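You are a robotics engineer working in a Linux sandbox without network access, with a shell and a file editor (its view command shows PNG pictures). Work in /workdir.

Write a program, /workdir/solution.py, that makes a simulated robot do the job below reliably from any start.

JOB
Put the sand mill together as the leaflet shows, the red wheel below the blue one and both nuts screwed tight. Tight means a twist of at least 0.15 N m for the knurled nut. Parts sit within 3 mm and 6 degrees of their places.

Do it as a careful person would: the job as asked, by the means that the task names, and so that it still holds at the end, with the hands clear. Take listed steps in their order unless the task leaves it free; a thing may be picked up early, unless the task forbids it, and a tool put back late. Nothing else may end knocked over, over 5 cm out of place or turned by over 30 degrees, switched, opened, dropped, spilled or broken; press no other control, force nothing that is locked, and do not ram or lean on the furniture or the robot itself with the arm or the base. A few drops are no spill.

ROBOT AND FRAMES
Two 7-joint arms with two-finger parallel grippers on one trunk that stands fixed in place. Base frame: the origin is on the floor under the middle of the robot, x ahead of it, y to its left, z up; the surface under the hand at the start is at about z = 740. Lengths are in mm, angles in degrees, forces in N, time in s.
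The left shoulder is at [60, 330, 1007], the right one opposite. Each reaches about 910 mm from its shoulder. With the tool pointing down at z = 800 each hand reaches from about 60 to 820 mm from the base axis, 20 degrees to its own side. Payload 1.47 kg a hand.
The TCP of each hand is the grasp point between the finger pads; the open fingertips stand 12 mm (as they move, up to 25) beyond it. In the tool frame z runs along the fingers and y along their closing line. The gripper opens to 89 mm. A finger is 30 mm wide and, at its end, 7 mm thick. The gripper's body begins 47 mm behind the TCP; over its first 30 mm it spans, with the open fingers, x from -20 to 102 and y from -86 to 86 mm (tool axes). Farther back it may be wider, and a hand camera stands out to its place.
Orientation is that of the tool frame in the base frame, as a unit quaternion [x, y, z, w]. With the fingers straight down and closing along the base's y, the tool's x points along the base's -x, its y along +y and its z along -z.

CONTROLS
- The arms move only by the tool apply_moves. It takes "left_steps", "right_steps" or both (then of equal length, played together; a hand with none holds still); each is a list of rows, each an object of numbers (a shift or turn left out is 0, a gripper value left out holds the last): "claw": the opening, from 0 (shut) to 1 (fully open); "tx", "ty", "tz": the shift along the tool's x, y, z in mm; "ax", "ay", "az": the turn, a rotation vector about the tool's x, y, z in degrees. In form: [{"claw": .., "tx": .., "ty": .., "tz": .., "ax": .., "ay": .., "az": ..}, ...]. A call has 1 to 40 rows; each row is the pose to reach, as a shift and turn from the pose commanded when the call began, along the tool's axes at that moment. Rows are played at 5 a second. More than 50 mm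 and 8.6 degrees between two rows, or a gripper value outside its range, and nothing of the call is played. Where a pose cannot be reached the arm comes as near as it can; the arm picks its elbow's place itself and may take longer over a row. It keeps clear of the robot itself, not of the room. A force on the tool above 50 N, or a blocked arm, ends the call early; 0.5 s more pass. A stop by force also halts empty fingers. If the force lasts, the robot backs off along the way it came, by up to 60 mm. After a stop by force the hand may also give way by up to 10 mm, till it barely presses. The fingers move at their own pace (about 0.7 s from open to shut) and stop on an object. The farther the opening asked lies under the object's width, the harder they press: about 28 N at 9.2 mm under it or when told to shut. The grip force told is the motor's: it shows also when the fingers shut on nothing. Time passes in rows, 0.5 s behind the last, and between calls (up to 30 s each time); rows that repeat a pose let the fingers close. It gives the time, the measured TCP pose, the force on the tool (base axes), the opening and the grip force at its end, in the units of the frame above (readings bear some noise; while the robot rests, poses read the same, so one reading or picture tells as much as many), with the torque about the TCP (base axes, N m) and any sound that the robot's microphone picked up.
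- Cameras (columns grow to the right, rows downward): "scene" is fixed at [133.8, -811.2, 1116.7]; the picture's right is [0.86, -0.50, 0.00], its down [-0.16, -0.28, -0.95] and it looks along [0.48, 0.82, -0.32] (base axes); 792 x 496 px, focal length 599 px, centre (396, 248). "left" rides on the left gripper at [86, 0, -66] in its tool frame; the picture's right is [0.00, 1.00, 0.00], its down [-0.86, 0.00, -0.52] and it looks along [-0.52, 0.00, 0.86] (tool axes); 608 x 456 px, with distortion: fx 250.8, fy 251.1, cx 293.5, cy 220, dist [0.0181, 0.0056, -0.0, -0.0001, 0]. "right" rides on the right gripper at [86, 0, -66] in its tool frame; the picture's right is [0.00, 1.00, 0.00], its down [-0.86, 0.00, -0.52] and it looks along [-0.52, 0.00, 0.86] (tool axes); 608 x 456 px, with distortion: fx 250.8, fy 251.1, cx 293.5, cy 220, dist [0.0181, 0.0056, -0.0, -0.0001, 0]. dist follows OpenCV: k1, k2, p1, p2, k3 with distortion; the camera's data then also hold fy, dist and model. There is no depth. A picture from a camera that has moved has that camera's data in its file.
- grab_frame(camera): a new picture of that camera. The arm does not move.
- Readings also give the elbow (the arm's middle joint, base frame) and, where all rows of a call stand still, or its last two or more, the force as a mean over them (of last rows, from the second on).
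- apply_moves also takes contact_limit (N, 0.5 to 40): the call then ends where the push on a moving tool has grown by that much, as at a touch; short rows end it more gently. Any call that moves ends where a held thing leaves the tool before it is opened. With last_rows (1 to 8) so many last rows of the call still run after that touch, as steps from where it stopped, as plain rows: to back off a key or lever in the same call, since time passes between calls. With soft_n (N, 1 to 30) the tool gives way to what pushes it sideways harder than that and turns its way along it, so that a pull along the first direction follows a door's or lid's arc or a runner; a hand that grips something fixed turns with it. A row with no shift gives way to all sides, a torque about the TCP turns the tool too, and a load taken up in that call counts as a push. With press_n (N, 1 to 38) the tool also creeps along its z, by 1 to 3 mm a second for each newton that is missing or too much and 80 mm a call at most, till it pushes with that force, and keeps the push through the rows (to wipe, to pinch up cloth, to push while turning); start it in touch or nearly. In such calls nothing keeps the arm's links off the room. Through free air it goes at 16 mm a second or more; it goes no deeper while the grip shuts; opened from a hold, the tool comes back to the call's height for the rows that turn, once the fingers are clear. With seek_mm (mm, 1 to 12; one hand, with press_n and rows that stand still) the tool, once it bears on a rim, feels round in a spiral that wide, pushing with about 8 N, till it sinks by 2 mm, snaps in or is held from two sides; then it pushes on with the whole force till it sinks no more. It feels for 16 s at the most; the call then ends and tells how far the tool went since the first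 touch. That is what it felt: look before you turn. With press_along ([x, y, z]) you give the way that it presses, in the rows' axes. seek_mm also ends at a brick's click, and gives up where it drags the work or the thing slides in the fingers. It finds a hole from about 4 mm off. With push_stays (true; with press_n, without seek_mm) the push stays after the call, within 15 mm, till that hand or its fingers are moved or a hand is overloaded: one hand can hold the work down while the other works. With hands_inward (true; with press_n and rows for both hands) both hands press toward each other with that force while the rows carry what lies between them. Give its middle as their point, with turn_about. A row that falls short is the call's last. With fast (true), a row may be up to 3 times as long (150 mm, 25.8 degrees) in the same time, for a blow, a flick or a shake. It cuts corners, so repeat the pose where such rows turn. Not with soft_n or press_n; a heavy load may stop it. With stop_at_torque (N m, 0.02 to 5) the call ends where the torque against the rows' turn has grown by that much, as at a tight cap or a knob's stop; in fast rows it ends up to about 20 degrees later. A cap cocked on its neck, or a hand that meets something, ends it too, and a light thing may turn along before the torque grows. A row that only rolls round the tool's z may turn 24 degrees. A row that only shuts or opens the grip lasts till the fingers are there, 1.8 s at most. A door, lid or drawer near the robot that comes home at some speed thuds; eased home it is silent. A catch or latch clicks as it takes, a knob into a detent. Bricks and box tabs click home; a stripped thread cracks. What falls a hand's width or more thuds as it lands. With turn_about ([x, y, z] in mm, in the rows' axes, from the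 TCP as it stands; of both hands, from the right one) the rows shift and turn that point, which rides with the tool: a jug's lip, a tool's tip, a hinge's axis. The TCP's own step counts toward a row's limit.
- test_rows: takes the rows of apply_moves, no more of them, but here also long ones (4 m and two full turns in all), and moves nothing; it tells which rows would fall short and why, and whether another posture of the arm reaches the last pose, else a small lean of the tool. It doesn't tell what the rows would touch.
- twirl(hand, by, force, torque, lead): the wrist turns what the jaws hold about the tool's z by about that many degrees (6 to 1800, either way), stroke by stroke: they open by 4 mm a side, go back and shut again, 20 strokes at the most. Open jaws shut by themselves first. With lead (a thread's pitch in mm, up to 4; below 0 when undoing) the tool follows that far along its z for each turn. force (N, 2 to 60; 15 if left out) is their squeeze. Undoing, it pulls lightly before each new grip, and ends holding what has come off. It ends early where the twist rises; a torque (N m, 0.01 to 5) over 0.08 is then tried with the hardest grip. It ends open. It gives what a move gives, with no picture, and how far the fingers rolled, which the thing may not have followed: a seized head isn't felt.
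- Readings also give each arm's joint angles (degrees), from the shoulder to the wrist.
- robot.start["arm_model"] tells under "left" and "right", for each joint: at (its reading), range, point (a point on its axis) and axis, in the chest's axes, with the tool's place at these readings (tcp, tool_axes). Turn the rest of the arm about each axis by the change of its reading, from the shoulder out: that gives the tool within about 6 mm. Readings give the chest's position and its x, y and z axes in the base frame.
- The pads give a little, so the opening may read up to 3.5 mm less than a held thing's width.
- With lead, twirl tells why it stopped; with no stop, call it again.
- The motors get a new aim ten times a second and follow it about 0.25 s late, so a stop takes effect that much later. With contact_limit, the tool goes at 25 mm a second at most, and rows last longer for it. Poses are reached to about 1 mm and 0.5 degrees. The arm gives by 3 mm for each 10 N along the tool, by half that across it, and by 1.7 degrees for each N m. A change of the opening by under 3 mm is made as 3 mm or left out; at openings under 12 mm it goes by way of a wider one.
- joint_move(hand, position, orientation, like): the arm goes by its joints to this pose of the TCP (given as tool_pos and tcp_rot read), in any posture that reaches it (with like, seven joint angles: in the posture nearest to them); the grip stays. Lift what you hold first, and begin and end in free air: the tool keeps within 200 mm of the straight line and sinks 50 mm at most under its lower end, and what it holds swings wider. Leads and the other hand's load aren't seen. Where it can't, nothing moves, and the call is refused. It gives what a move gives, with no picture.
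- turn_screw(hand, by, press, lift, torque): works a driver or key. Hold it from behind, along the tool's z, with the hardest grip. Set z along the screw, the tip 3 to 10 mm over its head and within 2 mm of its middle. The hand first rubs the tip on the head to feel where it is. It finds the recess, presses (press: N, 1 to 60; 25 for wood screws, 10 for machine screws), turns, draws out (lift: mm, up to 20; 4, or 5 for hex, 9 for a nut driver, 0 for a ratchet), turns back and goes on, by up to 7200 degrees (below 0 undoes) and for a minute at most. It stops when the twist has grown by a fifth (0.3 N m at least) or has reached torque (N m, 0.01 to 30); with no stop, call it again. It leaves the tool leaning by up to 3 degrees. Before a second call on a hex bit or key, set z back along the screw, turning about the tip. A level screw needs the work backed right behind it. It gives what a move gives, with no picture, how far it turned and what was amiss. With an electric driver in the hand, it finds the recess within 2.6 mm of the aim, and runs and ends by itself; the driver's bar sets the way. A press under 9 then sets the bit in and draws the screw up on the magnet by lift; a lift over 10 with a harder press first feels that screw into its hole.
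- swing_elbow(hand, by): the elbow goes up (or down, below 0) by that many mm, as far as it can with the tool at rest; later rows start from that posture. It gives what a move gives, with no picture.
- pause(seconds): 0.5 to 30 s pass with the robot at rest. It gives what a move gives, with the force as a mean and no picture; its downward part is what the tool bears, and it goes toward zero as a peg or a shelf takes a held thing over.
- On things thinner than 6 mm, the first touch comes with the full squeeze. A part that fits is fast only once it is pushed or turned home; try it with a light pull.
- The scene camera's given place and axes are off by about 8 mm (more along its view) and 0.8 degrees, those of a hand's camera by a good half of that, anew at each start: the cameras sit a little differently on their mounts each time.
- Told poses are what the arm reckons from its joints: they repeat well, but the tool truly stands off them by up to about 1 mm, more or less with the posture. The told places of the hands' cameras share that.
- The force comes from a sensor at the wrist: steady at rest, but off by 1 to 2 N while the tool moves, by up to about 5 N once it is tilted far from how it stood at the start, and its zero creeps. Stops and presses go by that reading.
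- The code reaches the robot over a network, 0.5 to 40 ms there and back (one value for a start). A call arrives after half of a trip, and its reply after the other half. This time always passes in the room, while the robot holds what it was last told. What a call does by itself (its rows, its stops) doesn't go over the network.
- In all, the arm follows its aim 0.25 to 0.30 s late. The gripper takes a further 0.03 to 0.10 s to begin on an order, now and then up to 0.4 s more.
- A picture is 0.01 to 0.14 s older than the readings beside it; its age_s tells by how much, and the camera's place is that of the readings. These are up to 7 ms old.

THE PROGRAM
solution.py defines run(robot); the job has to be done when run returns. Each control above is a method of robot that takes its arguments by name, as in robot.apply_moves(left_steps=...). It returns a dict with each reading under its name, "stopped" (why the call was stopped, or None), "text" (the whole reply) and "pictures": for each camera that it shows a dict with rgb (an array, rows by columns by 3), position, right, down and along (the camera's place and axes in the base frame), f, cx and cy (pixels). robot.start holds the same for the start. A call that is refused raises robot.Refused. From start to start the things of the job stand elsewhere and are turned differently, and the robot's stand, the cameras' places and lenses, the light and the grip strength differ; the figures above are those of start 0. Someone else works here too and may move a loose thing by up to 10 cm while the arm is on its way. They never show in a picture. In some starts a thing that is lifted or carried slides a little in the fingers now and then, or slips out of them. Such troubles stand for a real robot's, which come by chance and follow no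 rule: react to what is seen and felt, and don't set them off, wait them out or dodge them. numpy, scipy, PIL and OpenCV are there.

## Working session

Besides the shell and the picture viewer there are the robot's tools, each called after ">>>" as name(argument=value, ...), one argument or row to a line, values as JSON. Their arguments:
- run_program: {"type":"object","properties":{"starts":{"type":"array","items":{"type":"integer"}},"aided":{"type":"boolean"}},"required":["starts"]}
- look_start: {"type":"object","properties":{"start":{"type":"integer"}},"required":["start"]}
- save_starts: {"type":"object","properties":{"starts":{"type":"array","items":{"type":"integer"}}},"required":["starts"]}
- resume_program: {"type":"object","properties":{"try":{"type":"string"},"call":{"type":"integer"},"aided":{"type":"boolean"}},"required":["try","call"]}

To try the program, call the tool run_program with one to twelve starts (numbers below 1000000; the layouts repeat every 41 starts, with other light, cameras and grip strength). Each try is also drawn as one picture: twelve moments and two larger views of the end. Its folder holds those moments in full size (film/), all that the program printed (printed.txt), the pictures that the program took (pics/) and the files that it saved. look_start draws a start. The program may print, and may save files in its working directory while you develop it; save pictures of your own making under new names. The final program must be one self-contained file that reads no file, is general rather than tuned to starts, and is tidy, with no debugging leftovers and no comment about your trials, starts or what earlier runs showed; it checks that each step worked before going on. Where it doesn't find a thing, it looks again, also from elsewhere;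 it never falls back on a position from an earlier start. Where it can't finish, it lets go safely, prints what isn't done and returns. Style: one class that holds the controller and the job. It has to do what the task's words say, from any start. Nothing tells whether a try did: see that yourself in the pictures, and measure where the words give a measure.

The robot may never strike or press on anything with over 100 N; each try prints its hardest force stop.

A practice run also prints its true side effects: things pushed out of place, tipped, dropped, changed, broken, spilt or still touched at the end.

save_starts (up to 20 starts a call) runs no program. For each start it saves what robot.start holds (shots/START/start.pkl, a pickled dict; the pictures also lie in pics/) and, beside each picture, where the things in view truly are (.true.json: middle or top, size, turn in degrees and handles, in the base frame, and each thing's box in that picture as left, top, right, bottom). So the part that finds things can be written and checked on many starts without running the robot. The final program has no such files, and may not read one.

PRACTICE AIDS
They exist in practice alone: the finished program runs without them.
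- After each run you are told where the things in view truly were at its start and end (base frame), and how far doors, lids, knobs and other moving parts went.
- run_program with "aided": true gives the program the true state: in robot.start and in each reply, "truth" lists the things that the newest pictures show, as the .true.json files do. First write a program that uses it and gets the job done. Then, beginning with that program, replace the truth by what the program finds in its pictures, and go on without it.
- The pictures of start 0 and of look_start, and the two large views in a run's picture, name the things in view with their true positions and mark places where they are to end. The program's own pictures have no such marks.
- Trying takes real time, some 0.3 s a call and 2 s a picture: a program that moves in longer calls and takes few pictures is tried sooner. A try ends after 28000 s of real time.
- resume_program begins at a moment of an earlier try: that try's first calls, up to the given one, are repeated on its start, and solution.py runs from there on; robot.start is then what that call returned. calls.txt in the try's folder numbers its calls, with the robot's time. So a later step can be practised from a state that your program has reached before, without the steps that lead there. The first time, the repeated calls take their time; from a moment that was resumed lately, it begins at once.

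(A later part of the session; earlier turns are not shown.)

```bash
cd /workdir && sed -n 1,620p solution.py
```

```text
"""Puts the sand mill together as its leaflet shows.

Lengths are in mm and angles in degrees. A pose is a 4 x 4 matrix. The mill's own frame has its origin
in the middle of the base's top, x along the axles, y from the low end of the sides to the tall one.
"""
from functools import lru_cache, partial
from itertools import combinations
from types import SimpleNamespace as Record

import cv2
import numpy as np
from scipy.linalg import block_diag
from scipy.ndimage import gaussian_filter, gaussian_filter1d, maximum_filter
from scipy.sparse.csgraph import dijkstra
from scipy.spatial.transform import Rotation

HANDS = ("left", "right")
TABLE = 740.0
EYE = np.eye(4)
UP = np.array([0.0, 0.0, 1.0])
LEVEL = 1 - UP


def variant(record, **changes):
    return Record(**{**vars(record), **changes})


def best(pairs):
    """Of pairs of a thing and its worth, the worthiest."""
    return max(pairs, key=lambda pair: pair[1])


# ---------------------------------------------------------------- poses

def pose(place=(0, 0, 0), turn=(0, 0, 0)):
    """The pose with this origin, turned by this rotation vector."""
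    T = np.eye(4)
    T[:3, :3] = Rotation.from_rotvec(np.array(turn, float), degrees=True).as_matrix()
    T[:3, 3] = place
    return T


def frame(place, axes):
    """The pose with this origin and these three axes."""
    return pose(place, Rotation.from_matrix(np.transpose(axes)).as_rotvec(degrees=True))


def rot_x(angle):
    return pose(turn=(angle, 0, 0))


def rot_y(angle):
    return pose(turn=(0, angle, 0))


def rot_z(angle):
    return pose(turn=(0, 0, angle))


def spun(angles):
    return np.array([rot_z(angle) for angle in angles])


def inv(T):
    return np.linalg.inv(T)


def put(T, points):
    return np.asarray(points, float) @ T[:3, :3].T + T[:3, 3]


def shifted(T, by):
    """T moved by a vector of the outer frame."""
    T = T.copy()
    T[..., :3, 3] += by
    return T


def raised(T, by):
    return shifted(T, by * UP)


def turn_of(T):
    return Rotation.from_matrix(T[..., :3, :3]).as_rotvec(degrees=True)


def yaw_of(T):
    return np.degrees(np.arctan2(T[1, 0], T[0, 0]))


def norm(v):
    return np.linalg.norm(v, axis=-1)


def unit(v):
    return v / np.maximum(norm(v), 1e-9)[..., None]


def angle_between(a, b):
    return np.degrees(np.arccos(np.clip(np.sum(unit(a) * unit(b), -1), -1, 1)))


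def apart(A, B):
    """The distance or the angle between two poses, whichever is the greater number."""
    return max(norm((A - B)[:3, 3]), norm(turn_of(inv(A) @ B)))


def nudged(T, x, pivot):
    """T shifted by x[:3] along the axes of the frame `pivot` and turned by x[3:] about them."""
    return pivot @ pose(x[:3], x[3:]) @ inv(pivot) @ T


def backed(T, by):
    """A tool's pose drawn back along its fingers."""
    return T @ pose((0, 0, -by))


# ---------------------------------------------------------------- shapes

GRAIN = 0.25
FIELD_RIM = 25.0


def oblong(width, length, corner=0.0, at=(0, 0)):
    """Outline of a rectangle with round corners."""
    arc = np.radians(np.linspace(0, 90, 7) if corner else [0.0])
    points = [np.c_[sx * (width / 2 - corner) + corner * np.cos(arc + k * np.pi / 2),
                    sy * (length / 2 - corner) + corner * np.sin(arc + k * np.pi / 2)]
              for k, (sx, sy) in enumerate(((1, 1), (-1, 1), (-1, -1), (1, -1)))]
    return np.vstack(points) + at


def circle(radius, at=(0, 0), count=24):
    angles = np.arange(count) * 2 * np.pi / count
    return radius * np.c_[np.cos(angles), np.sin(angles)] + at


def edge_samples(a, b, left, right, crease):
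    """Points along the edges a-b: place, direction, normals of the two faces, length, whether it is a drawn crease."""
    length = norm(b - a)
    count = np.maximum(1, np.round(length / 2.5)).astype(int) * (length > 1e-6)
    k = np.repeat(np.arange(len(a)), count)
    share = (np.arange(len(k)) - np.repeat(np.cumsum(count) - count, count) + 0.5) / count[k]
    left, right = np.broadcast_to(left, a.shape), np.broadcast_to(right, a.shape)
    return np.c_[a[k] + (b - a)[k] * share[:, None], unit(b - a)[k], left[k], right[k],
                 length[k] / count[k], np.full(len(k), crease)]


def sides_of(loop):
    """For each corner of a loop: the next corner, and the outward normals of the sides after and before it."""
    ahead = np.roll(loop, -1, 0)
    after = unit((ahead - loop)[:, ::-1] * [1, -1])
    return ahead, after, np.roll(after, 1, 0)


def prism_edges(loop, span, creases):
    def lift(flat, z=0):
        return np.c_[flat, np.full(len(flat), z)]

    ahead, after, before = sides_of(loop)
    rims = [edge_samples(lift(loop, z), lift(ahead, z), lift(after), UP * (2 * end - 1), end in creases)
            for end, z in enumerate(span)]
    return rims + [edge_samples(lift(loop, span[0]), lift(loop, span[1]), lift(after), lift(before), False)]


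def lathe_edges(loop):
    def spin(flat, angle):
        return np.c_[flat[:, 0] * np.cos(angle), flat[:, 0] * np.sin(angle), flat[:, 1]]

    ahead, after, before = sides_of(loop)
    half = np.pi / (48 if loop[:, 0].max() > 10 else 20)
    outer = (loop[:, 0] + ahead[:, 0]) > 0
    edges = []
    for a in np.arange(0, 2 * np.pi - 1e-6, 2 * half):
        edges += [edge_samples(spin(loop, a), spin(loop, a + 2 * half),
                               spin(after, a + half), spin(before, a + half), False),
                  edge_samples(spin(loop[outer], a), spin(ahead[outer], a),
                               spin(after[outer], a - half), spin(after[outer], a + half), False)]
    return edges


def distance_field(outlines, holes):
    """A grid of the signed distances from a flat figure, the grid's lowest corner, and its spacing."""
    points = np.vstack(outlines + holes)
    corner = points.min(0) - FIELD_RIM
    grain = max(GRAIN, np.ptp(points, axis=0).max() / 800)
    inside = np.zeros(((points.max(0) + FIELD_RIM - corner) / grain).astype(int)[::-1], np.uint8)
    for loops, filled in ((outlines, 1), (holes, 0)):
        for loop in loops:
            cv2.fillPoly(inside, [np.round((loop - corner) / grain * 16).astype(np.int32)], filled, shift=4)
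    outward, inward = (cv2.distanceTransform(mask, cv2.DIST_L2, 5) for mask in (1 - inside, inside))
    return grain * (outward - inward + inside), corner, grain


def solid(loops, span=None, at=EYE, creases=(), rounded=False):
    """A prism of the loops (outline, then holes) over the heights `span`; with no span, the loop turned about z.

    `creases` names the prism's ends (0, 1) whose edges show in a picture wherever they are in sight;
    those of a `rounded` outline don't.
    """
    loops = [np.array(loop, float) for loop in loops]
    edges = []
    for index, loop in enumerate(loops):
        if (cv2.contourArea(loop.astype(np.float32), True) > 0) != (index == 0):
            loop = loop[::-1]
        edges += prism_edges(loop, span, () if rounded and index == 0 else creases) if span else lathe_edges(loop)
    edges = np.vstack(edges)
    edges[:, :3] = put(at, edges[:, :3])
    edges[:, 3:12] = (edges[:, 3:12].reshape(-1, 3) @ at[:3, :3].T).reshape(-1, 9)
    outlines, holes = (loops[:1], loops[1:]) if span else ([loops[0], loops[0] * [-1, 1]], [])
    field, corner, grain = distance_field(outlines, holes)
    return Record(edges=edges, back=inv(at), span=span, field=field, corner=corner, grain=grain)


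def turned(*profile, at=EYE):
    """The solid that a line of points (radius, height), from the axis back to it, sweeps about z."""
    return solid([profile], at=at)


def block(low, high, at=EYE):
    (x0, y0, z0), (x1, y1, z1) = low, high
    return solid([[(x0, y0), (x1, y0), (x1, y1), (x0, y1)]], (z0, z1), at)


def thinned(points, spacing):
    return points[np.unique(np.round(points / spacing), axis=0, return_index=True)[1]]


def shape(*solids):
    edges = np.vstack([s.edges for s in solids])
    centre = (edges[:, :3].min(0) + edges[:, :3].max(0)) / 2
    radius = norm(edges[:, :3] - centre).max()
    core = np.vstack([0.8 * s.edges[:, :3] + 0.2 * s.edges[:, :3].mean(0) for s in solids])
    return Record(solids=solids, edges=edges, centre=centre, radius=radius,
                  cloud=thinned(edges[:, :3], 6), core=thinned(core, radius / 4))


def distance(form, points):
    """Signed distance from points of its own frame to a shape."""
    nearest = np.full(points.shape[:-1], np.inf)
    for s in form.solids:
        p = put(s.back, points)
        flat = p[..., :2] if s.span else np.stack([np.hypot(p[..., 0], p[..., 1]), p[..., 2]], -1)
        cell = (flat - s.corner) / s.grain
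        kept = np.clip(cell, 0, np.array(s.field.shape[::-1]) - 1)
        index = (kept + 0.5).astype(int)
        d = s.field[index[..., 1], index[..., 0]] + np.abs(cell - kept).max(-1) * s.grain
        if s.span:
            h = np.maximum(s.span[0] - p[..., 2], p[..., 2] - s.span[1])
            d = np.where((d > 0) & (h > 0), np.hypot(d, h), np.maximum(d, h))
        nearest = np.minimum(nearest, d)
    return nearest


def clearance(points, things, limit=20.0):
    """Distance of each point from the nearest of the things, pairs of shape and pose, up to `limit`."""
    nearest = np.full(len(points), limit)
    for form, T in things:
        near = norm(points - put(T, form.centre)) < form.radius + limit
        if near.any():
            nearest[near] = np.minimum(nearest[near], distance(form, put(inv(T), points[near])))
    return nearest


def blocked(eye, points, things, beyond=0.0, step=1.2):
    """Whether the sight line to each point, carried on by `beyond`, runs through one of the things."""
    hit = np.zeros(len(points), bool)
    way, far = unit(points - eye), norm(points - eye) + beyond
    for form, T in things:
        centre = put(T, form.centre) - eye
        middle = way @ centre
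        half = np.sqrt(np.maximum(form.radius ** 2 - centre @ centre + middle ** 2, 0))
        depth, end = np.maximum(middle - half, 25), np.minimum(middle + half, far)
        back = inv(T)
        live = np.flatnonzero((depth < end) & ~hit)
        while len(live):
            d = distance(form, put(back, eye + way[live] * depth[live, None]))
            hit[live[d < -0.1]] = True
            depth[live] += np.maximum(d, step)
            live = live[(d >= -0.1) & (depth[live] < end[live])]
    return hit


# ---------------------------------------------------------------- the arms

FULLY_OPEN = 88.8
PADS = 30  # so many of the gripper's balls are its pads
DOWN = rot_y(180)
MOUNT = pose((86.4, 0, -66.2)) @ rot_y(-31.14) @ rot_z(90)  # a hand's camera in its tool frame


def make_arm(start, hand):
    model = start["arm_model"][hand]
    chest = frame(start["chest position"], start["chest axes"])
    points, axes = put(chest, model["point"]), unit(np.array(model["axis"]) @ chest[:3, :3].T)
    twists = np.zeros((7, 4, 4))
    twists[:, :3, :3] = np.cross(np.eye(3), axes[:, None])
    twists[:, :3, 3] = np.cross(points, axes)
    arm = Record(at=np.array(model["at"]), limits=np.array(model["range"]).T, points=points, axes=axes, twists=twists,
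                 tool=chest @ frame(model["tcp"], model["tool_axes"]), side=np.sign(points[0, 1]))
    joints = forward(arm, np.outer(np.arange(180.0), np.arange(7) == 3))[1]
    arm.span = norm(joints[:, 4] - points[0]).max()
    return arm


def forward(arm, q):
    """For rows of joint angles: the tool's poses, and a point and the direction of each joint's axis."""
    angles = np.radians(q - arm.at)[..., None, None]
    T, points, axes = np.broadcast_to(EYE, (len(q), 4, 4)), [], []
    for k, twist in enumerate(arm.twists):
        axes.append(T[:, :3, :3] @ arm.axes[k])
        points.append(T[:, :3, :3] @ arm.points[k] + T[:, :3, 3])
        T = T @ (EYE + np.sin(angles[:, k]) * twist + (1 - np.cos(angles[:, k])) * (twist @ twist))
    return T @ arm.tool, np.stack(points, 1), np.stack(axes, 1)


def posture(arm, goals, swivel):
    """Joint angles for tool poses, the third one at `swivel`, and how strained each is (infinite if out of reach)."""
    place, way = goals[:, :3, 3], goals[:, :3, 2]
    out = place - 220 * way - arm.points[0]
    q = np.tile([0.0, 20, 0, 100, 0, 70, 0], (len(goals), 1))
    q[:, 0] = np.degrees(np.arctan2(out[:, 1], out[:, 0])) * arm.axes[0, 2]
    q[:, 2] = swivel
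    free = [0, 1, 3, 4, 5]
    live = np.flatnonzero(norm(out) < arm.span + 110)
    for _ in range(30):
        T, points, axes = forward(arm, q[live])
        miss = np.c_[(place[live] - T[:, :3, 3]) / 300, way[live] - T[:, :3, 2]]
        slopes = np.concatenate([np.cross(axes, T[:, None, :3, 3] - points) / 300,
                                 np.cross(axes, T[:, None, :3, 2])], 2)[:, free]
        step = np.linalg.solve(slopes @ slopes.transpose(0, 2, 1) + 1e-3 * np.eye(5), slopes @ miss[..., None])[..., 0]
        size = np.abs(step).max(1, initial=1e-9)
        q[live[:, None], free] += np.degrees(step) * np.minimum(1, 0.4 / size)[:, None]
        q[live] = np.clip(q[live], arm.limits[0] + 4, arm.limits[1] - 4)
        live = live[size > 3e-4]
    T, points, axes = forward(arm, q)
    q[:, 6] = np.degrees(np.arctan2(np.sum(np.cross(T[:, :3, 0], goals[:, :3, 0]) * axes[:, 6], 1),
                                    np.sum(T[:, :3, 0] * goals[:, :3, 0], 1)))
    slack = arm.span - norm(points[:, 4] - arm.points[0])
    reached = (norm(place - T[:, :3, 3]) + 300 * norm(way - T[:, :3, 2]) < 1) & (slack > 8) & (np.abs(q[:, 6]) < 171)
    strain = sum(np.maximum(excess, 0) ** 2 for excess in (
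        1 - slack / 45, (q[:, 0] - 58) / 12, (np.abs(q[:, 6]) - 145) / 25,
        (np.abs(q[:, 4]) - 60) / 60, (25 - q[:, 5]) / 15, (35 - q[:, 3]) / 20))
    return q, np.where(reached & (q[:, 0] < 74) & (q[:, 5] > 8), strain, np.inf)


def inverse(arm, goals):
    """The arm's postures for tool poses: the elbow upright, or swung aside where that spares the wrist its stop."""
    q, strain = posture(arm, goals, 0)
    tight = np.flatnonzero(np.abs(q[:, 6]) > 162)
    for swivel in (-45, 45) if len(tight) else ():
        other, load = posture(arm, goals[tight], swivel)
        better = load + 0.3 < strain[tight]
        q[tight[better]], strain[tight[better]] = other[better], load[better] + 0.3
    return q, strain


def fingertip(opening):
    """How far beyond the TCP the fingertips stand."""
    return np.sqrt(55 ** 2 - (opening / 2 - 8.9) ** 2) - 30


def beads(xs, line, radius, spacing):
    """Balls (x, y, z, radius) along a line of points (y, z), once for each x."""
    line = np.array(line, float)
    points = np.vstack([np.linspace(a, b, int(np.ceil(norm(b - a) / spacing)) + 1) for a, b in zip(line, line[1:])])
    return np.array([(x, y, z, radius) for x in xs for y, z in points])


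@lru_cache
def gripper(opening):
    """Balls that cover the gripper with its camera and wrist, in the tool frame; the pads come first."""
    y, tip = opening / 2, fingertip(opening)
    knuckle = np.array([y + 26, tip - 61])
    link = knuckle - (35, -91)
    bulge = knuckle - 0.17 * link + 0.28 * link[::-1] * (1, -1)
    finger = [beads(np.linspace(-11.5, 11.5, 5), [(y + 3.5, tip - 3.5), (y + 3.5, tip - 14)], 3.5, 5.5),
              beads(np.linspace(-9.5, 9.5, 4), [(y + 6, tip - 20), (y + 6, tip - 33)], 6, 7),
              beads((-8, 0, 8), [(y + 10, tip - 45), (20, -76)], 8, 11),
              beads((-6, 6), [(y + 10, tip - 45), knuckle, bulge, (35, -91)], 10, 12)]
    both = [np.vstack([balls, balls * (1, -1, 1, 1)]) for balls in finger]
    body = [beads((-9, 5, 19), [(-36, -60), (36, -60)], 14, 15), beads((-6, 12), [(-30, -80), (30, -80)], 22, 20),
            beads((0,), [(-18, -105), (18, -105), (18, -135), (-18, -135)], 36, 20),
            beads((-38,), [(0, -96), (0, -110)], 21, 14), beads((0,), [(0, -160), (0, -260)], 46, 25),
            [(93, 0, -77, 22), (72, 0, -97, 14), (52, 0, -112, 14)]]
    return np.vstack(both + body)


@lru_cache
def fingers():
    """The ends of the open fingers as a hand's camera sees them, in the tool frame."""
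    profile = np.array([(44.4, -29), (44.4, 10.5), (46, 10.85), (52.1, 10.85), (52.1, -6), (53.2, -6), (53.2, -29)])
    form = shape(*(solid([profile * (side, 1)], (-14, 15), rot_z(90) @ rot_x(90)) for side in (-1, 1)))
    form.edges = form.edges[form.edges[:, 2] > -21]
    return Record(colours=("black",), form=form)


def placed(balls, poses):
    """The middles of balls of a frame, at each of that frame's poses."""
    return balls[:, :3] @ poses[:, :3, :3].transpose(0, 2, 1) + poses[:, None, :3, 3]


def line(a, b, reach=30.0, swing=7.0):
    """Poses from a (left out) to b, evenly and no farther apart than that."""
    turn = turn_of(inv(a) @ b)
    count = int(max(norm(b[:3, 3] - a[:3, 3]) / reach, norm(turn) / swing)) + 1
    shares = np.arange(1, count + 1) / count
    return np.array([shifted(a @ pose(turn=share * turn), share * (b - a)[:3, 3]) for share in shares])


def sweep(arm, a, b):
    """Joint angles on the even way from a to b, at which the tool stands some 15 mm apart."""
    corners = placed(np.array([(0, 0, 180), (100, 0, -70)]), forward(arm, np.linspace(a, b, 9))[0])
    return np.linspace(a, b, int(8 * norm(np.diff(corners, axis=0)).max() / 15) + 2)


def room(arm, q, balls, obstacles):
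    """For rows of joint angles, how far each ball of the tool and the forearm stays from obstacles and table."""
    T, joints, _ = forward(arm, q)
    forearm = joints[:, 4, None] + np.linspace(0, 0.6, 5)[:, None] * (joints[:, 3, None] - joints[:, 4, None])
    middles = np.concatenate([placed(balls, T), forearm], 1)
    gaps = clearance(middles.reshape(-1, 3), obstacles, 80.0).reshape(middles.shape[:2])
    return np.minimum(gaps, middles[..., 2] - TABLE) - np.r_[balls[:, 3], np.full(5, 55)]
# ---------------------------------------------------------------- pictures

COLOURS = {  # hue from, hue to, least saturation
    "red": (338, 370, 0.35), "orange": (12, 30, 0.48), "yellow": (39, 62, 0.5), "green": (100, 156, 0.2),
    "teal": (158, 200, 0.2), "blue": (208, 241, 0.3), "purple": (243, 292, 0.2), "wood": (22, 44, 0.19)}
COARSE, FINE = (14, 8, 4), (3, 1.5, 1)  # how far from where it is expected an edge is sought, stage by stage


def make_view(picture, hand, place, opening, fix):
    """A hand's picture with its camera's pose and its colours, balanced on the grey that fills most of it."""
    rgb = picture["rgb"].astype(np.float32)
    smooth = cv2.GaussianBlur(rgb, (0, 0), 0.8)
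    top, low = smooth.max(2), smooth.min(2)
    plain = (top > 0.55 * np.percentile(top, 80)) & (top - low < 0.22 * top)
    grey = np.median(smooth[plain], axis=0) if plain.sum() > 2000 else np.full(3, 170.0)
    tool = frame(place, MOUNT[:3, :3] @ [picture["right"], picture["down"], picture["along"]])
    view = Record(hand=hand, opening=opening, rgb=rgb, tool=tool, told=tool @ MOUNT, masks={},
                  hsv=cv2.cvtColor((smooth / grey).astype(np.float32), cv2.COLOR_RGB2HSV),
                  focal=np.array([picture["f"], picture.get("fy", picture["f"])]),
                  middle=np.array([picture["cx"], picture["cy"]]), warp=np.array(picture.get("dist", (0, 0)))[:2])
    set_camera(view, fix)
    return view


def set_camera(view, fix):
    """Corrects the told pose of a view's camera, and marks the pixels that the gripper leaves free."""
    view.pose = view.told @ pose(fix[:3], fix[3:])
    view.free = np.ones(view.rgb.shape[:2], np.uint8)
    view.free[:4] = view.free[-4:] = view.free[:, :4] = view.free[:, -4:] = 0
    balls = gripper(view.opening)
    balls = balls[balls[:, 2] > -85]
    centres = put(view.tool, balls[:, :3])
    ahead = put(inv(view.pose), centres)[:, 2] > 2 * balls[:, 3]
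    for centre, radius in zip(centres[ahead], balls[ahead, 3]):
        across = np.linalg.svd([centre - view.pose[:3, 3]])[2][1:]
        rim = project(view, centre + circle(radius + 1.0, count=10) @ across)
        cv2.fillConvexPoly(view.free, np.round(rim).astype(np.int32), 0)


def project(view, points, camera=None):
    p = put(inv(view.pose if camera is None else camera), points)
    flat = p[..., :2] / np.maximum(p[..., 2:], 0.01)
    r2 = np.minimum((flat ** 2).sum(-1, keepdims=True), 4)
    return flat * (1 + view.warp[0] * r2 + view.warp[1] * r2 ** 2) * view.focal + view.middle


def rays(view, pixels):
    flat = seen = (np.asarray(pixels, float) - view.middle) / view.focal
    for _ in range(4):
        r2 = (flat ** 2).sum(-1, keepdims=True)
        flat = seen / (1 + view.warp[0] * r2 + view.warp[1] * r2 ** 2)
    return unit(np.concatenate([flat, np.ones_like(flat[..., :1])], -1) @ view.pose[:3, :3].T)


def pick(image, pixels):
    """The values of an image at pixels; those outside it get its rim's."""
    cells = np.clip(pixels + 0.5, 0, np.array(image.shape[1::-1]) - 1).astype(int)
    return image[cells[..., 1], cells[..., 0]]


def in_picture(view, pixels):
    return pick(view.free, pixels) > 0


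def mask_of(view, colours):
    if colours not in view.masks:
        hue, saturation, value = np.moveaxis(view.hsv, 2, 0)
        mask = (value < 0.58) & (saturation * value < 0.08) & ("black" in colours)
        for low, high, least in (COLOURS[name] for name in colours if name in COLOURS):
            mask |= ((hue - low) % 360 < high - low) & (saturation > least) & (saturation * value > 0.06)
        view.masks[colours] = cv2.medianBlur(mask.astype(np.uint8), 3)
    return view.masks[colours]


def sample(image, pixels):
    """Interpolated values of an image at a two-dimensional array of pixels."""
    pixels = pixels.astype(np.float32)
    return cv2.remap(image, pixels[..., 0], pixels[..., 1], cv2.INTER_LINEAR, borderMode=cv2.BORDER_REPLICATE)


def contour(form, T, view, others=(), creases=True, stride=1):
    """The edge points of a shape that show in a view: own place, pixel, outward direction, weight, on the outline."""
    eye = put(inv(T), view.pose[:3, 3])
    e = form.edges
    facing = np.c_[np.sum(e[:, 6:9] * (eye - e[:, :3]), 1), np.sum(e[:, 9:12] * (eye - e[:, :3]), 1)] > 0
    e = e[(facing[:, 0] != facing[:, 1]) | (facing.all(1) & (e[:, 13] > 0) & creases)][::stride]
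    e = e[in_picture(view, project(view, put(T, e[:, :3])))]
    points, sight = e[:, :3], unit(eye - e[:, :3])
    across = np.cross(e[:, 3:6], sight)
    weight = np.minimum(e[:, 12] * norm(across) / 2, 1)
    across = unit(across) * np.sign(np.sum(across * (e[:, 6:9] + e[:, 9:12]), 1))[:, None]
    own = [(form, EYE)]
    outline = ~blocked(eye, points + 0.9 * across, own, beyond=2 * form.radius)
    shown = outline.copy()
    inner = np.flatnonzero(~outline & (e[:, 13] > 0) & creases)
    shown[inner] = ~blocked(eye, points[inner] + 0.5 * unit(e[inner, 6:9] + e[inner, 9:12]), own, beyond=-1)
    for side in (-1.5, 1.5):
        live = np.flatnonzero(shown)
        shown[live] = ~blocked(view.pose[:3, 3], put(T, points[live] + side * across[live]), others, beyond=-2.5)
    points, along, across = points[shown], e[shown, 3:6], across[shown]
    pixels = project(view, put(T, points))
    normal = unit(project(view, put(T, points + 0.1 * along)) - pixels)[:, ::-1] * [1, -1]
    normal *= np.sign(np.sum(normal * (project(view, put(T, points + 0.1 * across)) - pixels), 1))[:, None]
    return Record(points=points, pixels=pixels, normal=normal, weight=weight[shown], outline=outline[shown])


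def mask_edges(mask, edge, reach):
    """How far outward of each edge point the mask ends, and whether it does within reach."""
    steps = np.arange(-reach - 2, reach + 2.5)
    line = sample(mask.astype(np.float32), edge.pixels[:, None] + steps[:, None] * edge.normal[:, None])
    fall = line[:, :-3] + line[:, 1:-2] - line[:, 2:-1] - line[:, 3:]
    middles = steps[1:-2] + 0.5
    at = np.argmax(np.where(fall > 1.1, fall - 1.5 * np.abs(middles) / reach, -9), 1)
    return middles[at], fall[np.arange(len(at)), at] > 1.1


def colour_edges(view, edge, reach):
    """How far outward of each edge point the colour changes most, and whether it does so clearly."""
    steps = np.arange(-reach - 3, reach + 3.1, 0.5)
    line = edge.pixels[:, None] + steps[:, None] * edge.normal[:, None]
    side = edge.normal[:, None, ::-1] * [1, -1]
    colours = sum(sample(view.rgb, line + k * side) for k in (-1, 0, 1)) / 3
    shade = 0.8 * edge.outline  # along an outline, hue tells more than brightness
    colours -= shade[:, None, None] * colours.mean(2, keepdims=True)
    change = norm(gaussian_filter1d(colours, 1.6, axis=1, order=1))[:, 5:-5]
    steps = steps[5:-5]
    peak = (change[:, 1:-1] >= change[:, :-2]) & (change[:, 1:-1] > change[:, 2:])
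    at = 1 + np.argmax(change[:, 1:-1] * peak * np.exp(-0.5 * (steps[1:-1] / reach) ** 2), 1)
    before, top, after = (change[np.arange(len(at)), at + k] for k in (-1, 0, 1))
    offset = steps[at] + 0.25 * (after - before) / np.maximum(2 * top - before - after, 1e-3)
    return offset, peak.any(1) & (top > 2 * (1 - shade))


def match(kind, T, view, others, stage):
    """Pairs a part's edge points with a picture's edges: its colour's in a coarse stage, else the sharpest ones."""
    coarse = stage > FINE[0]
    edge = contour(kind.form, T, view, others, creases=not coarse, stride=1 + coarse)
    reach = max(stage * view.focal[0] / norm(middle_of(kind, T) - view.pose[:3, 3]), 3 if coarse else 1.3 + stage / 3)
    offset, found = np.zeros(0), np.zeros(0, bool)
    if len(edge.points) and coarse:
        offset, found = mask_edges(mask_of(view, kind.colours), edge, reach)
    elif len(edge.points):
        offset, found = colour_edges(view, edge, reach)
    total = edge.weight.sum()
    worth = min(1, 40 / max(total, 1))  # the errors of one picture's many points go together
    return Record(points=edge.points[found], normal=edge.normal[found], outline=edge.outline[found, None],
                  goal=(edge.pixels + offset[:, None] * edge.normal)[found], total=total,
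                  terms=np.c_[edge.weight[found], np.tile((reach / 4, worth), (found.sum(), 1))])


def fit(sights, spread, stages, x=None):
    """Finds the numbers x, each expected within its spread of zero, that lay models onto their pictures.

    sights(x) lists, for each picture: kind of part, its pose, view, the camera's pose, the things that may hide it.
    Blur makes an outline seem a little wider or narrower, which is allowed for.
    Returns x and the share of the edge points that were met.
    """
    x = np.zeros(len(spread)) if x is None else x
    for stage in stages:
        matches = [match(kind, T, variant(view, pose=camera), others, stage)
                   for kind, T, view, camera, others in sights(x)]
        weight, scale, worth = np.vstack([m.terms for m in matches] + [np.zeros((0, 3))]).T
        if weight.sum() < 4:
            return x, 0.0

        def misses(x):
            return np.concatenate([np.sum((project(view, put(T, m.points), camera) - m.goal) * m.normal, 1)
                                   for (_, T, view, camera, _), m in zip(sights(x), matches)])

        miss = misses(x)
        slopes = np.column_stack([(misses(x + step) - miss) / 0.01 for step in 0.01 * np.eye(len(x))]
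                                 + [block_diag(*(m.outline for m in matches))])
        firmness = np.r_[spread, np.full(len(matches), 0.6)] ** -2.0
        change, pull = np.zeros(len(firmness)), firmness * np.r_[x, np.zeros(len(matches))]
        for _ in range(8):
            trust = worth * weight / (1 + ((miss + slopes @ change) / scale) ** 2) / (2 * scale) ** 2
            change = -np.linalg.solve(slopes.T * trust @ slopes + np.diag(firmness), slopes.T * trust @ miss + pull)
        x = x + change[:len(x)]
    met = np.abs(miss + slopes @ change) < np.maximum(1.0, 1.5 * scale)
    return x, weight[met].sum() / sum(m.total for m in matches)


FLAT = (30, 30, 1e-3, 1e-3, 1e-3, 20)  # the spreads of a thing that slides on the table,
NEAR = (30, 30, 0.4, 0.5, 0.5, 20)  # of one whose rest is known,
LOOSE = (15, 15, 8, 6, 6, 15)  # of one that may lie anyhow,
GRIPPED = (1.5, 0.8, 0.5, 0.3, 0.6, 0.3)  # of one between the pads, with y across them and z down along them,
CREPT = (0.4, 0.5, 3, 0.3, 0.6, 0.3)  # of one that has slid a little there,
SLID = (6, 0.8, 6, 0.6, 10, 0.6)  # of one that has slid far,
SEATED = (0.7, 0.7, 0.3, 0.6, 0.6, 0.6)  # of one that has some play in its seat,
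COCKED = (0.7, 0.7, 0.3, 5, 5, 0.6)  # and of one that may have caught on its seat's rim
UNUSUAL = 0.85  # the credit of a pose that isn't the part's usual rest


def middle_of(kind, T):
    return put(T, kind.form.centre)
```

>>> run_program(
  starts=[205,206,207,208,209,210,211,212,213,214,215,216],
)

```text
start 205: the program ran to its end; ended at 1043 s after 405 calls; force stops 0; side effects: none; picture: runs/064_start205/film.png
truly, at the start (base frame, mm): mill base middle [633.0, 14.0, 751.0], turned 100.0 degrees; catch tub middle [426.0, -205.0, 755.0], turned 44.0 degrees; mill side middle [642.0, 265.0, 847.0], turned -90.0 degrees; mill side middle [642.0, 195.0, 847.0], turned -90.0 degrees; paddle wheel middle [419.0, 118.0, 768.0], turned 110.0 degrees; paddle wheel middle [410.0, -47.0, 768.0], turned -1.0 degrees; mill bridge middle [568.0, -206.0, 763.0], turned -86.0 degrees; mill funnel middle [609.0, -341.0, 777.0], turned -64.0 degrees; mill sieve middle [468.0, -296.0, 750.0], turned -69.0 degrees; knurled nut middle [760.0, -19.0, 746.0], turned 10.0 degrees; knurled nut middle [449.0, -418.0, 746.0], turned 125.0 degrees
truly, at the end (base frame, mm): mill base middle [597.0, 26.0, 751.0], turned 100.0 degrees; catch tub middle [608.0, 27.0, 772.0], turned -80.0 degrees; mill side middle [591.0, 67.0, 847.0], turned 100.0 degrees; mill side middle [605.0, -15.0, 847.0], turned 99.0 degrees; paddle wheel middle [627.0, 30.0, 824.0], turned -80.0 degrees; paddle wheel middle [585.0, 23.0, 884.0], turned -80.0 degrees; mill bridge middle [581.0, 24.0, 932.0], turned 100.0 degrees; mill funnel middle [596.0, 26.0, 954.0], turned -9.0 degrees; mill sieve middle [596.0, 26.0, 986.0], turned -10.0 degrees; knurled nut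 middle [555.0, 60.0, 943.0], turned 125.0 degrees; knurled nut middle [569.0, -21.0, 943.0], turned -146.0 degrees
Setback: the mill isn't where it was
The sand mill is built, and both nuts are tight.

start 206: the program ran to its end; ended at 847 s after 293 calls; force stops 0; side effects: none; picture: runs/064_start206/film.png
truly, at the start (base frame, mm): mill base middle [583.0, 3.0, 751.0], turned -178.0 degrees; catch tub middle [567.0, -401.0, 755.0], turned -67.0 degrees; mill side middle [692.0, 315.0, 847.0], turned -90.0 degrees; mill side middle [692.0, 245.0, 847.0], turned -90.0 degrees; paddle wheel middle [430.0, 313.0, 768.0], turned 94.0 degrees; paddle wheel middle [594.0, 393.0, 768.0], turned 75.0 degrees; mill bridge middle [613.0, -150.0, 763.0], turned -89.0 degrees; mill funnel middle [671.0, -326.0, 759.0], turned -10.0 degrees; mill sieve middle [481.0, -191.0, 750.0], turned 38.0 degrees; knurled nut middle [692.0, 122.0, 746.0], turned -178.0 degrees; knurled nut middle [757.0, 8.0, 746.0], turned 97.0 degrees
truly, at the end (base frame, mm): mill base middle [580.0, 6.0, 751.0], turned -178.0 degrees; catch tub middle [579.0, 17.0, 772.0], turned 92.0 degrees; mill side middle [539.0, 5.0, 847.0], turned -178.0 degrees; mill side middle [622.0, 8.0, 847.0], turned -177.0 degrees; paddle wheel middle [580.0, 36.0, 824.0], turned -178.0 degrees; paddle wheel middle [581.0, -6.0, 884.0], turned 2.0 degrees; mill bridge middle [581.0, -11.0, 932.0], turned -178.0 degrees; mill funnel middle [581.0, 4.0, 954.0], turned 74.0 degrees; mill sieve middle [581.0, 3.0, 986.0], turned 179.0 degrees; knurled nut middle [541.0, -31.0, 943.0], turned 174.0 degrees; knurled nut middle [623.0, -28.0, 943.0], turned -53.0 degrees
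The sand mill is built, and both nuts are tight.

start 207: the program ran to its end; ended at 842 s after 317 calls; force stops 0; side effects: none; picture: runs/064_start207/film.png
truly, at the start (base frame, mm): mill base middle [719.0, 15.0, 751.0], turned -85.0 degrees; catch tub middle [507.0, -330.0, 755.0], turned 2.0 degrees; mill side middle [692.0, 265.0, 847.0], turned -90.0 degrees; mill side middle [692.0, 195.0, 847.0], turned -90.0 degrees; paddle wheel middle [499.0, 327.0, 768.0], turned -38.0 degrees; paddle wheel middle [561.0, 100.0, 768.0], turned -99.0 degrees; mill bridge middle [622.0, -247.0, 763.0], turned -86.0 degrees; mill funnel middle [759.0, -222.0, 771.0], turned 83.0 degrees; mill sieve middle [751.0, -375.0, 750.0], turned 143.0 degrees; knurled nut middle [548.0, -30.0, 746.0], turned -152.0 degrees; knurled nut middle [469.0, -75.0, 746.0], turned 152.0 degrees
truly, at the end (base frame, mm): mill base middle [576.0, -18.0, 751.0], turned -85.0 degrees; catch tub middle [565.0, -19.0, 772.0], turned 5.0 degrees; mill side middle [579.0, -59.0, 848.0], turned -85.0 degrees; mill side middle [571.0, 23.0, 848.0], turned -85.0 degrees; paddle wheel middle [546.0, -21.0, 824.0], turned -85.0 degrees; paddle wheel middle [588.0, -17.0, 884.0], turned 95.0 degrees; mill bridge middle [593.0, -17.0, 932.0], turned -84.0 degrees; mill funnel middle [578.0, -19.0, 954.0], turned 100.0 degrees; mill sieve middle [579.0, -19.0, 986.0], turned 163.0 degrees; knurled nut middle [616.0, -56.0, 943.0], turned 75.0 degrees; knurled nut middle [608.0, 26.0, 943.0], turned 33.0 degrees
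The sand mill is built, and both nuts are tight.

start 208: the program ran to its end; ended at 810 s after 298 calls; force stops 0; side effects: none; picture: runs/064_start208/film.png
truly, at the start (base frame, mm): mill base middle [631.0, 122.0, 751.0], turned 3.0 degrees; catch tub middle [497.0, -95.0, 755.0], turned -52.0 degrees; mill side middle [692.0, 365.0, 847.0], turned -90.0 degrees; mill side middle [692.0, 295.0, 847.0], turned -90.0 degrees; paddle wheel middle [463.0, 107.0, 768.0], turned -176.0 degrees; paddle wheel middle [690.0, 452.0, 768.0], turned -95.0 degrees; mill bridge middle [626.0, -139.0, 763.0], turned -84.0 degrees; mill funnel middle [746.0, -94.0, 771.0], turned -43.0 degrees; mill sieve middle [691.0, -259.0, 750.0], turned 57.0 degrees; knurled nut middle [577.0, -6.0, 746.0], turned -153.0 degrees; knurled nut middle [792.0, 27.0, 746.0], turned -151.0 degrees
truly, at the end (base frame, mm): mill base middle [635.0, 120.0, 751.0], turned 4.0 degrees; catch tub middle [637.0, 109.0, 772.0], turned -176.0 degrees; mill side middle [676.0, 122.0, 847.0], turned 4.0 degrees; mill side middle [595.0, 116.0, 848.0], turned 4.0 degrees; paddle wheel middle [638.0, 90.0, 824.0], turned -176.0 degrees; paddle wheel middle [634.0, 133.0, 884.0], turned -176.0 degrees; mill bridge middle [634.0, 136.0, 932.0], turned 4.0 degrees; mill funnel middle [635.0, 122.0, 954.0], turned -16.0 degrees; mill sieve middle [635.0, 122.0, 986.0], turned 120.0 degrees; knurled nut middle [592.0, 153.0, 943.0], turned -114.0 degrees; knurled nut middle [674.0, 158.0, 943.0], turned -39.0 degrees
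The sand mill is built, and both nuts are tight.

start 209: the program ran to its end; ended at 1046 s after 397 calls; force stops 0; side effects: none; picture: runs/064_start209/film.png
truly, at the start (base frame, mm): mill base middle [496.0, 90.0, 751.0], turned -59.0 degrees; catch tub middle [366.0, -78.0, 755.0], turned 63.0 degrees; mill side middle [542.0, 365.0, 847.0], turned -90.0 degrees; mill side middle [542.0, 295.0, 847.0], turned -90.0 degrees; paddle wheel middle [311.0, 225.0, 768.0], turned -140.0 degrees; paddle wheel middle [412.0, 448.0, 768.0], turned -142.0 degrees; mill bridge middle [470.0, -110.0, 763.0], turned -87.0 degrees; mill funnel middle [595.0, -91.0, 771.0], turned 80.0 degrees; mill sieve middle [314.0, 95.0, 750.0], turned 24.0 degrees; knurled nut middle [641.0, 71.0, 746.0], turned -24.0 degrees; knurled nut middle [540.0, -297.0, 746.0], turned 157.0 degrees; leaflet middle [783.0, 24.0, 873.0], turned -89.0 degrees
truly, at the end (base frame, mm): mill base middle [492.0, 91.0, 751.0], turned -59.0 degrees; mill side middle [512.0, 55.0, 847.0], turned -59.0 degrees; mill side middle [470.0, 125.0, 847.0], turned -59.0 degrees; paddle wheel middle [465.0, 76.0, 824.0], turned 121.0 degrees; paddle wheel middle [502.0, 98.0, 884.0], turned 121.0 degrees; mill bridge middle [506.0, 99.0, 932.0], turned -59.0 degrees; mill funnel middle [493.0, 91.0, 954.0], turned 74.0 degrees; mill sieve middle [494.0, 90.0, 986.0], turned 71.0 degrees; knurled nut middle [544.0, 74.0, 943.0], turned 40.0 degrees; knurled nut middle [501.0, 144.0, 943.0], turned -148.0 degrees
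Setback: the nut 1 has slipped out of the fingers
Setback: no hand gets at the nut 1
The sand mill is built, and both nuts are tight.

start 210: the program ran to its end; ended at 842 s after 301 calls; force stops 0; side effects: none; picture: runs/064_start210/film.png
truly, at the start (base frame, mm): mill base middle [464.0, 119.0, 751.0], turned -91.0 degrees; catch tub middle [392.0, -154.0, 755.0], turned 7.0 degrees; mill side middle [542.0, 315.0, 847.0], turned -90.0 degrees; mill side middle [542.0, 245.0, 847.0], turned -90.0 degrees; paddle wheel middle [305.0, 369.0, 768.0], turned -87.0 degrees; paddle wheel middle [411.0, 290.0, 779.0], turned -90.0 degrees; mill bridge middle [470.0, -160.0, 763.0], turned -87.0 degrees; mill funnel middle [592.0, -35.0, 771.0], turned 26.0 degrees; mill sieve middle [378.0, -371.0, 750.0], turned 126.0 degrees; knurled nut middle [323.0, -238.0, 746.0], turned -44.0 degrees; knurled nut middle [395.0, -21.0, 746.0], turned 153.0 degrees
truly, at the end (base frame, mm): mill base middle [467.0, 123.0, 751.0], turned -91.0 degrees; catch tub middle [457.0, 124.0, 772.0], turned 179.0 degrees; mill side middle [466.0, 82.0, 847.0], turned -91.0 degrees; mill side middle [467.0, 165.0, 847.0], turned -91.0 degrees; paddle wheel middle [437.0, 123.0, 824.0], turned -91.0 degrees; paddle wheel middle [480.0, 123.0, 884.0], turned -91.0 degrees; mill bridge middle [483.0, 122.0, 932.0], turned -91.0 degrees; mill funnel middle [469.0, 122.0, 954.0], turned -74.0 degrees; mill sieve middle [469.0, 123.0, 986.0], turned -16.0 degrees; knurled nut middle [503.0, 164.0, 943.0], turned -73.0 degrees
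Setback: the blue wheel has slipped out of the fingers
The sand mill is built, and both nuts are tight.

start 211: the program ran to its end; ended at 917 s after 350 calls; force stops 0; side effects: none; picture: runs/064_start211/film.png
truly, at the start (base frame, mm): mill base middle [527.0, 35.0, 751.0], turned 73.0 degrees; catch tub middle [534.0, -219.0, 755.0], turned 127.0 degrees; mill side middle [692.0, 315.0, 847.0], turned -90.0 degrees; mill side middle [692.0, 245.0, 847.0], turned -90.0 degrees; paddle wheel middle [557.0, 395.0, 768.0], turned -178.0 degrees; paddle wheel middle [489.0, 193.0, 768.0], turned -17.0 degrees; mill bridge middle [625.0, -151.0, 763.0], turned -87.0 degrees; mill funnel middle [682.0, -18.0, 771.0], turned -101.0 degrees; mill sieve middle [484.0, -357.0, 750.0], turned -162.0 degrees; knurled nut middle [788.0, 84.0, 746.0], turned 97.0 degrees; knurled nut middle [768.0, -2.0, 746.0], turned -1.0 degrees
truly, at the end (base frame, mm): mill base middle [530.0, 32.0, 751.0], turned 73.0 degrees; catch tub middle [541.0, 28.0, 772.0], turned 163.0 degrees; mill side middle [543.0, 71.0, 848.0], turned 73.0 degrees; mill side middle [519.0, -8.0, 847.0], turned 73.0 degrees; paddle wheel middle [559.0, 22.0, 824.0], turned 73.0 degrees; paddle wheel middle [518.0, 35.0, 884.0], turned -107.0 degrees; mill bridge middle [514.0, 37.0, 932.0], turned 74.0 degrees; mill funnel middle [529.0, 33.0, 954.0], turned -50.0 degrees; mill sieve middle [529.0, 32.0, 986.0], turned 88.0 degrees; knurled nut middle [484.0, 3.0, 943.0], turned -98.0 degrees; knurled nut middle [508.0, 82.0, 943.0], turned -127.0 degrees
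Setback: the red wheel has slipped out of the fingers
The sand mill is built, and both nuts are tight.

start 212: the program ran to its end; ended at 886 s after 343 calls; force stops 0; side effects: none; picture: runs/064_start212/film.png
truly, at the start (base frame, mm): mill base middle [680.0, 50.0, 751.0], turned 46.0 degrees; catch tub middle [807.0, -339.0, 755.0], turned -29.0 degrees; mill side middle [692.0, 265.0, 847.0], turned -90.0 degrees; mill side middle [692.0, 195.0, 847.0], turned -90.0 degrees; paddle wheel middle [438.0, 185.0, 768.0], turned -67.0 degrees; paddle wheel middle [475.0, 322.0, 768.0], turned -115.0 degrees; mill bridge middle [620.0, -210.0, 763.0], turned -87.0 degrees; mill funnel middle [457.0, -159.0, 771.0], turned -73.0 degrees; mill sieve middle [523.0, -43.0, 750.0], turned -2.0 degrees; knurled nut middle [535.0, -126.0, 746.0], turned -44.0 degrees; knurled nut middle [692.0, -123.0, 746.0], turned 59.0 degrees
truly, at the end (base frame, mm): mill base middle [617.0, 22.0, 751.0], turned 46.0 degrees; catch tub middle [624.0, 14.0, 772.0], turned -44.0 degrees; mill side middle [646.0, 51.0, 847.0], turned 46.0 degrees; mill side middle [589.0, -9.0, 847.0], turned 46.0 degrees; paddle wheel middle [638.0, 0.0, 824.0], turned -134.0 degrees; paddle wheel middle [608.0, 30.0, 884.0], turned -133.0 degrees; mill bridge middle [606.0, 33.0, 932.0], turned 46.0 degrees; mill funnel middle [617.0, 23.0, 954.0], turned 31.0 degrees; mill sieve middle [617.0, 22.0, 986.0], turned -120.0 degrees; knurled nut middle [563.0, 16.0, 943.0], turned -38.0 degrees; knurled nut middle [620.0, 76.0, 943.0], turned 147.0 degrees
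Setback: the tub isn't where it was
The sand mill is built, and both nuts are tight.

start 213: the program ran to its end; ended at 818 s after 296 calls; force stops 0; side effects: none; picture: runs/064_start213/film.png
truly, at the start (base frame, mm): mill base middle [572.0, 65.0, 751.0], turned -169.0 degrees; catch tub middle [445.0, -178.0, 755.0], turned 110.0 degrees; mill side middle [642.0, 265.0, 847.0], turned -90.0 degrees; mill side middle [642.0, 195.0, 847.0], turned -90.0 degrees; paddle wheel middle [401.0, 8.0, 768.0], turned 48.0 degrees; paddle wheel middle [406.0, 330.0, 772.0], turned 70.0 degrees; mill bridge middle [564.0, -245.0, 763.0], turned -90.0 degrees; mill funnel middle [789.0, -294.0, 771.0], turned -89.0 degrees; mill sieve middle [557.0, -101.0, 750.0], turned -22.0 degrees; knurled nut middle [416.0, -372.0, 746.0], turned -109.0 degrees; knurled nut middle [659.0, -401.0, 746.0], turned 160.0 degrees
truly, at the end (base frame, mm): mill base middle [568.0, 67.0, 751.0], turned -168.0 degrees; catch tub middle [565.0, 78.0, 772.0], turned 102.0 degrees; mill side middle [528.0, 59.0, 848.0], turned -169.0 degrees; mill side middle [608.0, 77.0, 848.0], turned -169.0 degrees; paddle wheel middle [561.0, 97.0, 824.0], turned -168.0 degrees; paddle wheel middle [571.0, 55.0, 884.0], turned 12.0 degrees; mill bridge middle [571.0, 51.0, 932.0], turned -168.0 degrees; mill funnel middle [568.0, 66.0, 954.0], turned -35.0 degrees; mill sieve middle [568.0, 66.0, 987.0], turned 5.0 degrees; knurled nut middle [535.0, 24.0, 944.0], turned -96.0 degrees; knurled nut middle [615.0, 41.0, 943.0], turned 164.0 degrees
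The sand mill is built, and both nuts are tight.

start 214: the program ran to its end; ended at 778 s after 270 calls; force stops 0; side effects: none; picture: runs/064_start214/film.png
truly, at the start (base frame, mm): mill base middle [520.0, 140.0, 751.0], turned 96.0 degrees; catch tub middle [665.0, 117.0, 755.0], turned -158.0 degrees; mill side middle [642.0, 365.0, 847.0], turned -90.0 degrees; mill side middle [642.0, 295.0, 847.0], turned -90.0 degrees; paddle wheel middle [439.0, 340.0, 779.0], turned -90.0 degrees; paddle wheel middle [511.0, 340.0, 779.0], turned -90.0 degrees; mill bridge middle [575.0, -137.0, 762.0], turned -83.0 degrees; mill funnel middle [496.0, -338.0, 771.0], turned -3.0 degrees; mill sieve middle [487.0, -253.0, 750.0], turned -64.0 degrees; knurled nut middle [694.0, -75.0, 746.0], turned 86.0 degrees; knurled nut middle [476.0, -29.0, 746.0], turned -31.0 degrees
truly, at the end (base frame, mm): mill base middle [523.0, 144.0, 751.0], turned 96.0 degrees; mill side middle [519.0, 185.0, 848.0], turned 97.0 degrees; mill side middle [529.0, 103.0, 848.0], turned 96.0 degrees; paddle wheel middle [553.0, 147.0, 824.0], turned -84.0 degrees; paddle wheel middle [511.0, 142.0, 884.0], turned -83.0 degrees; mill bridge middle [506.0, 142.0, 932.0], turned 97.0 degrees; mill funnel middle [521.0, 144.0, 954.0], turned 18.0 degrees; mill sieve middle [520.0, 144.0, 986.0], turned -12.0 degrees; knurled nut middle [483.0, 180.0, 943.0], turned -30.0 degrees; knurled nut middle [493.0, 99.0, 943.0], turned -146.0 degrees
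The sand mill is built, and both nuts are tight.

start 215: the program ran to its end; ended at 834 s after 316 calls; force stops 0; side effects: none; picture: runs/064_start215/film.png
truly, at the start (base frame, mm): mill base middle [596.0, 147.0, 751.0], turned 103.0 degrees; catch tub middle [738.0, -159.0, 755.0], turned -100.0 degrees; mill side middle [692.0, 365.0, 847.0], turned -90.0 degrees; mill side middle [692.0, 295.0, 847.0], turned -90.0 degrees; paddle wheel middle [752.0, 145.0, 768.0], turned -100.0 degrees; paddle wheel middle [441.0, 458.0, 768.0], turned 20.0 degrees; mill bridge middle [625.0, -101.0, 763.0], turned -85.0 degrees; mill funnel middle [461.0, -29.0, 771.0], turned 140.0 degrees; mill sieve middle [528.0, -225.0, 750.0], turned 135.0 degrees; knurled nut middle [622.0, -318.0, 746.0], turned 134.0 degrees; knurled nut middle [426.0, -206.0, 746.0], turned -89.0 degrees
truly, at the end (base frame, mm): mill base middle [593.0, 143.0, 751.0], turned 102.0 degrees; catch tub middle [602.0, 144.0, 772.0], turned -78.0 degrees; mill side middle [585.0, 183.0, 848.0], turned 102.0 degrees; mill side middle [602.0, 103.0, 848.0], turned 103.0 degrees; paddle wheel middle [622.0, 149.0, 824.0], turned -78.0 degrees; paddle wheel middle [580.0, 141.0, 884.0], turned -78.0 degrees; mill bridge middle [577.0, 139.0, 932.0], turned 101.0 degrees; mill funnel middle [592.0, 142.0, 954.0], turned 129.0 degrees; mill sieve middle [592.0, 142.0, 986.0], turned 161.0 degrees; knurled nut middle [549.0, 175.0, 943.0], turned -69.0 degrees
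Setback: the bridge has slipped out of the fingers
The sand mill is built, and both nuts are tight.

start 216: the program ran to its end; ended at 889 s after 326 calls; force stops 0; side effects: none; picture: runs/064_start216/film.png
truly, at the start (base frame, mm): mill base middle [555.0, 79.0, 751.0], turned -90.0 degrees; catch tub middle [645.0, -87.0, 755.0], turned -27.0 degrees; mill side middle [592.0, 315.0, 847.0], turned -90.0 degrees; mill side middle [592.0, 245.0, 847.0], turned -90.0 degrees; paddle wheel middle [421.0, 395.0, 768.0], turned -179.0 degrees; paddle wheel middle [344.0, -22.0, 768.0], turned -49.0 degrees; mill bridge middle [520.0, -160.0, 763.0], turned -87.0 degrees; mill funnel middle [385.0, -236.0, 771.0], turned -45.0 degrees; mill sieve middle [399.0, -395.0, 750.0], turned -166.0 degrees; knurled nut middle [375.0, -121.0, 746.0], turned 87.0 degrees; knurled nut middle [563.0, -57.0, 746.0], turned 8.0 degrees; leaflet middle [822.0, 47.0, 873.0], turned -95.0 degrees
truly, at the end (base frame, mm): mill base middle [559.0, 83.0, 751.0], turned -90.0 degrees; catch tub middle [549.0, 84.0, 772.0], turned 0.0 degrees; mill side middle [558.0, 42.0, 847.0], turned -90.0 degrees; mill side middle [558.0, 125.0, 847.0], turned -90.0 degrees; paddle wheel middle [529.0, 82.0, 824.0], turned -90.0 degrees; paddle wheel middle [571.0, 83.0, 884.0], turned -90.0 degrees; mill bridge middle [575.0, 83.0, 932.0], turned -91.0 degrees; mill funnel middle [561.0, 83.0, 954.0], turned -36.0 degrees; mill sieve middle [561.0, 83.0, 986.0], turned 101.0 degrees; knurled nut middle [594.0, 42.0, 943.0], turned 87.0 degrees; knurled nut middle [594.0, 125.0, 943.0], turned 73.0 degrees
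Setback: the blue wheel isn't where it was
The sand mill is built, and both nuts are tight.
```

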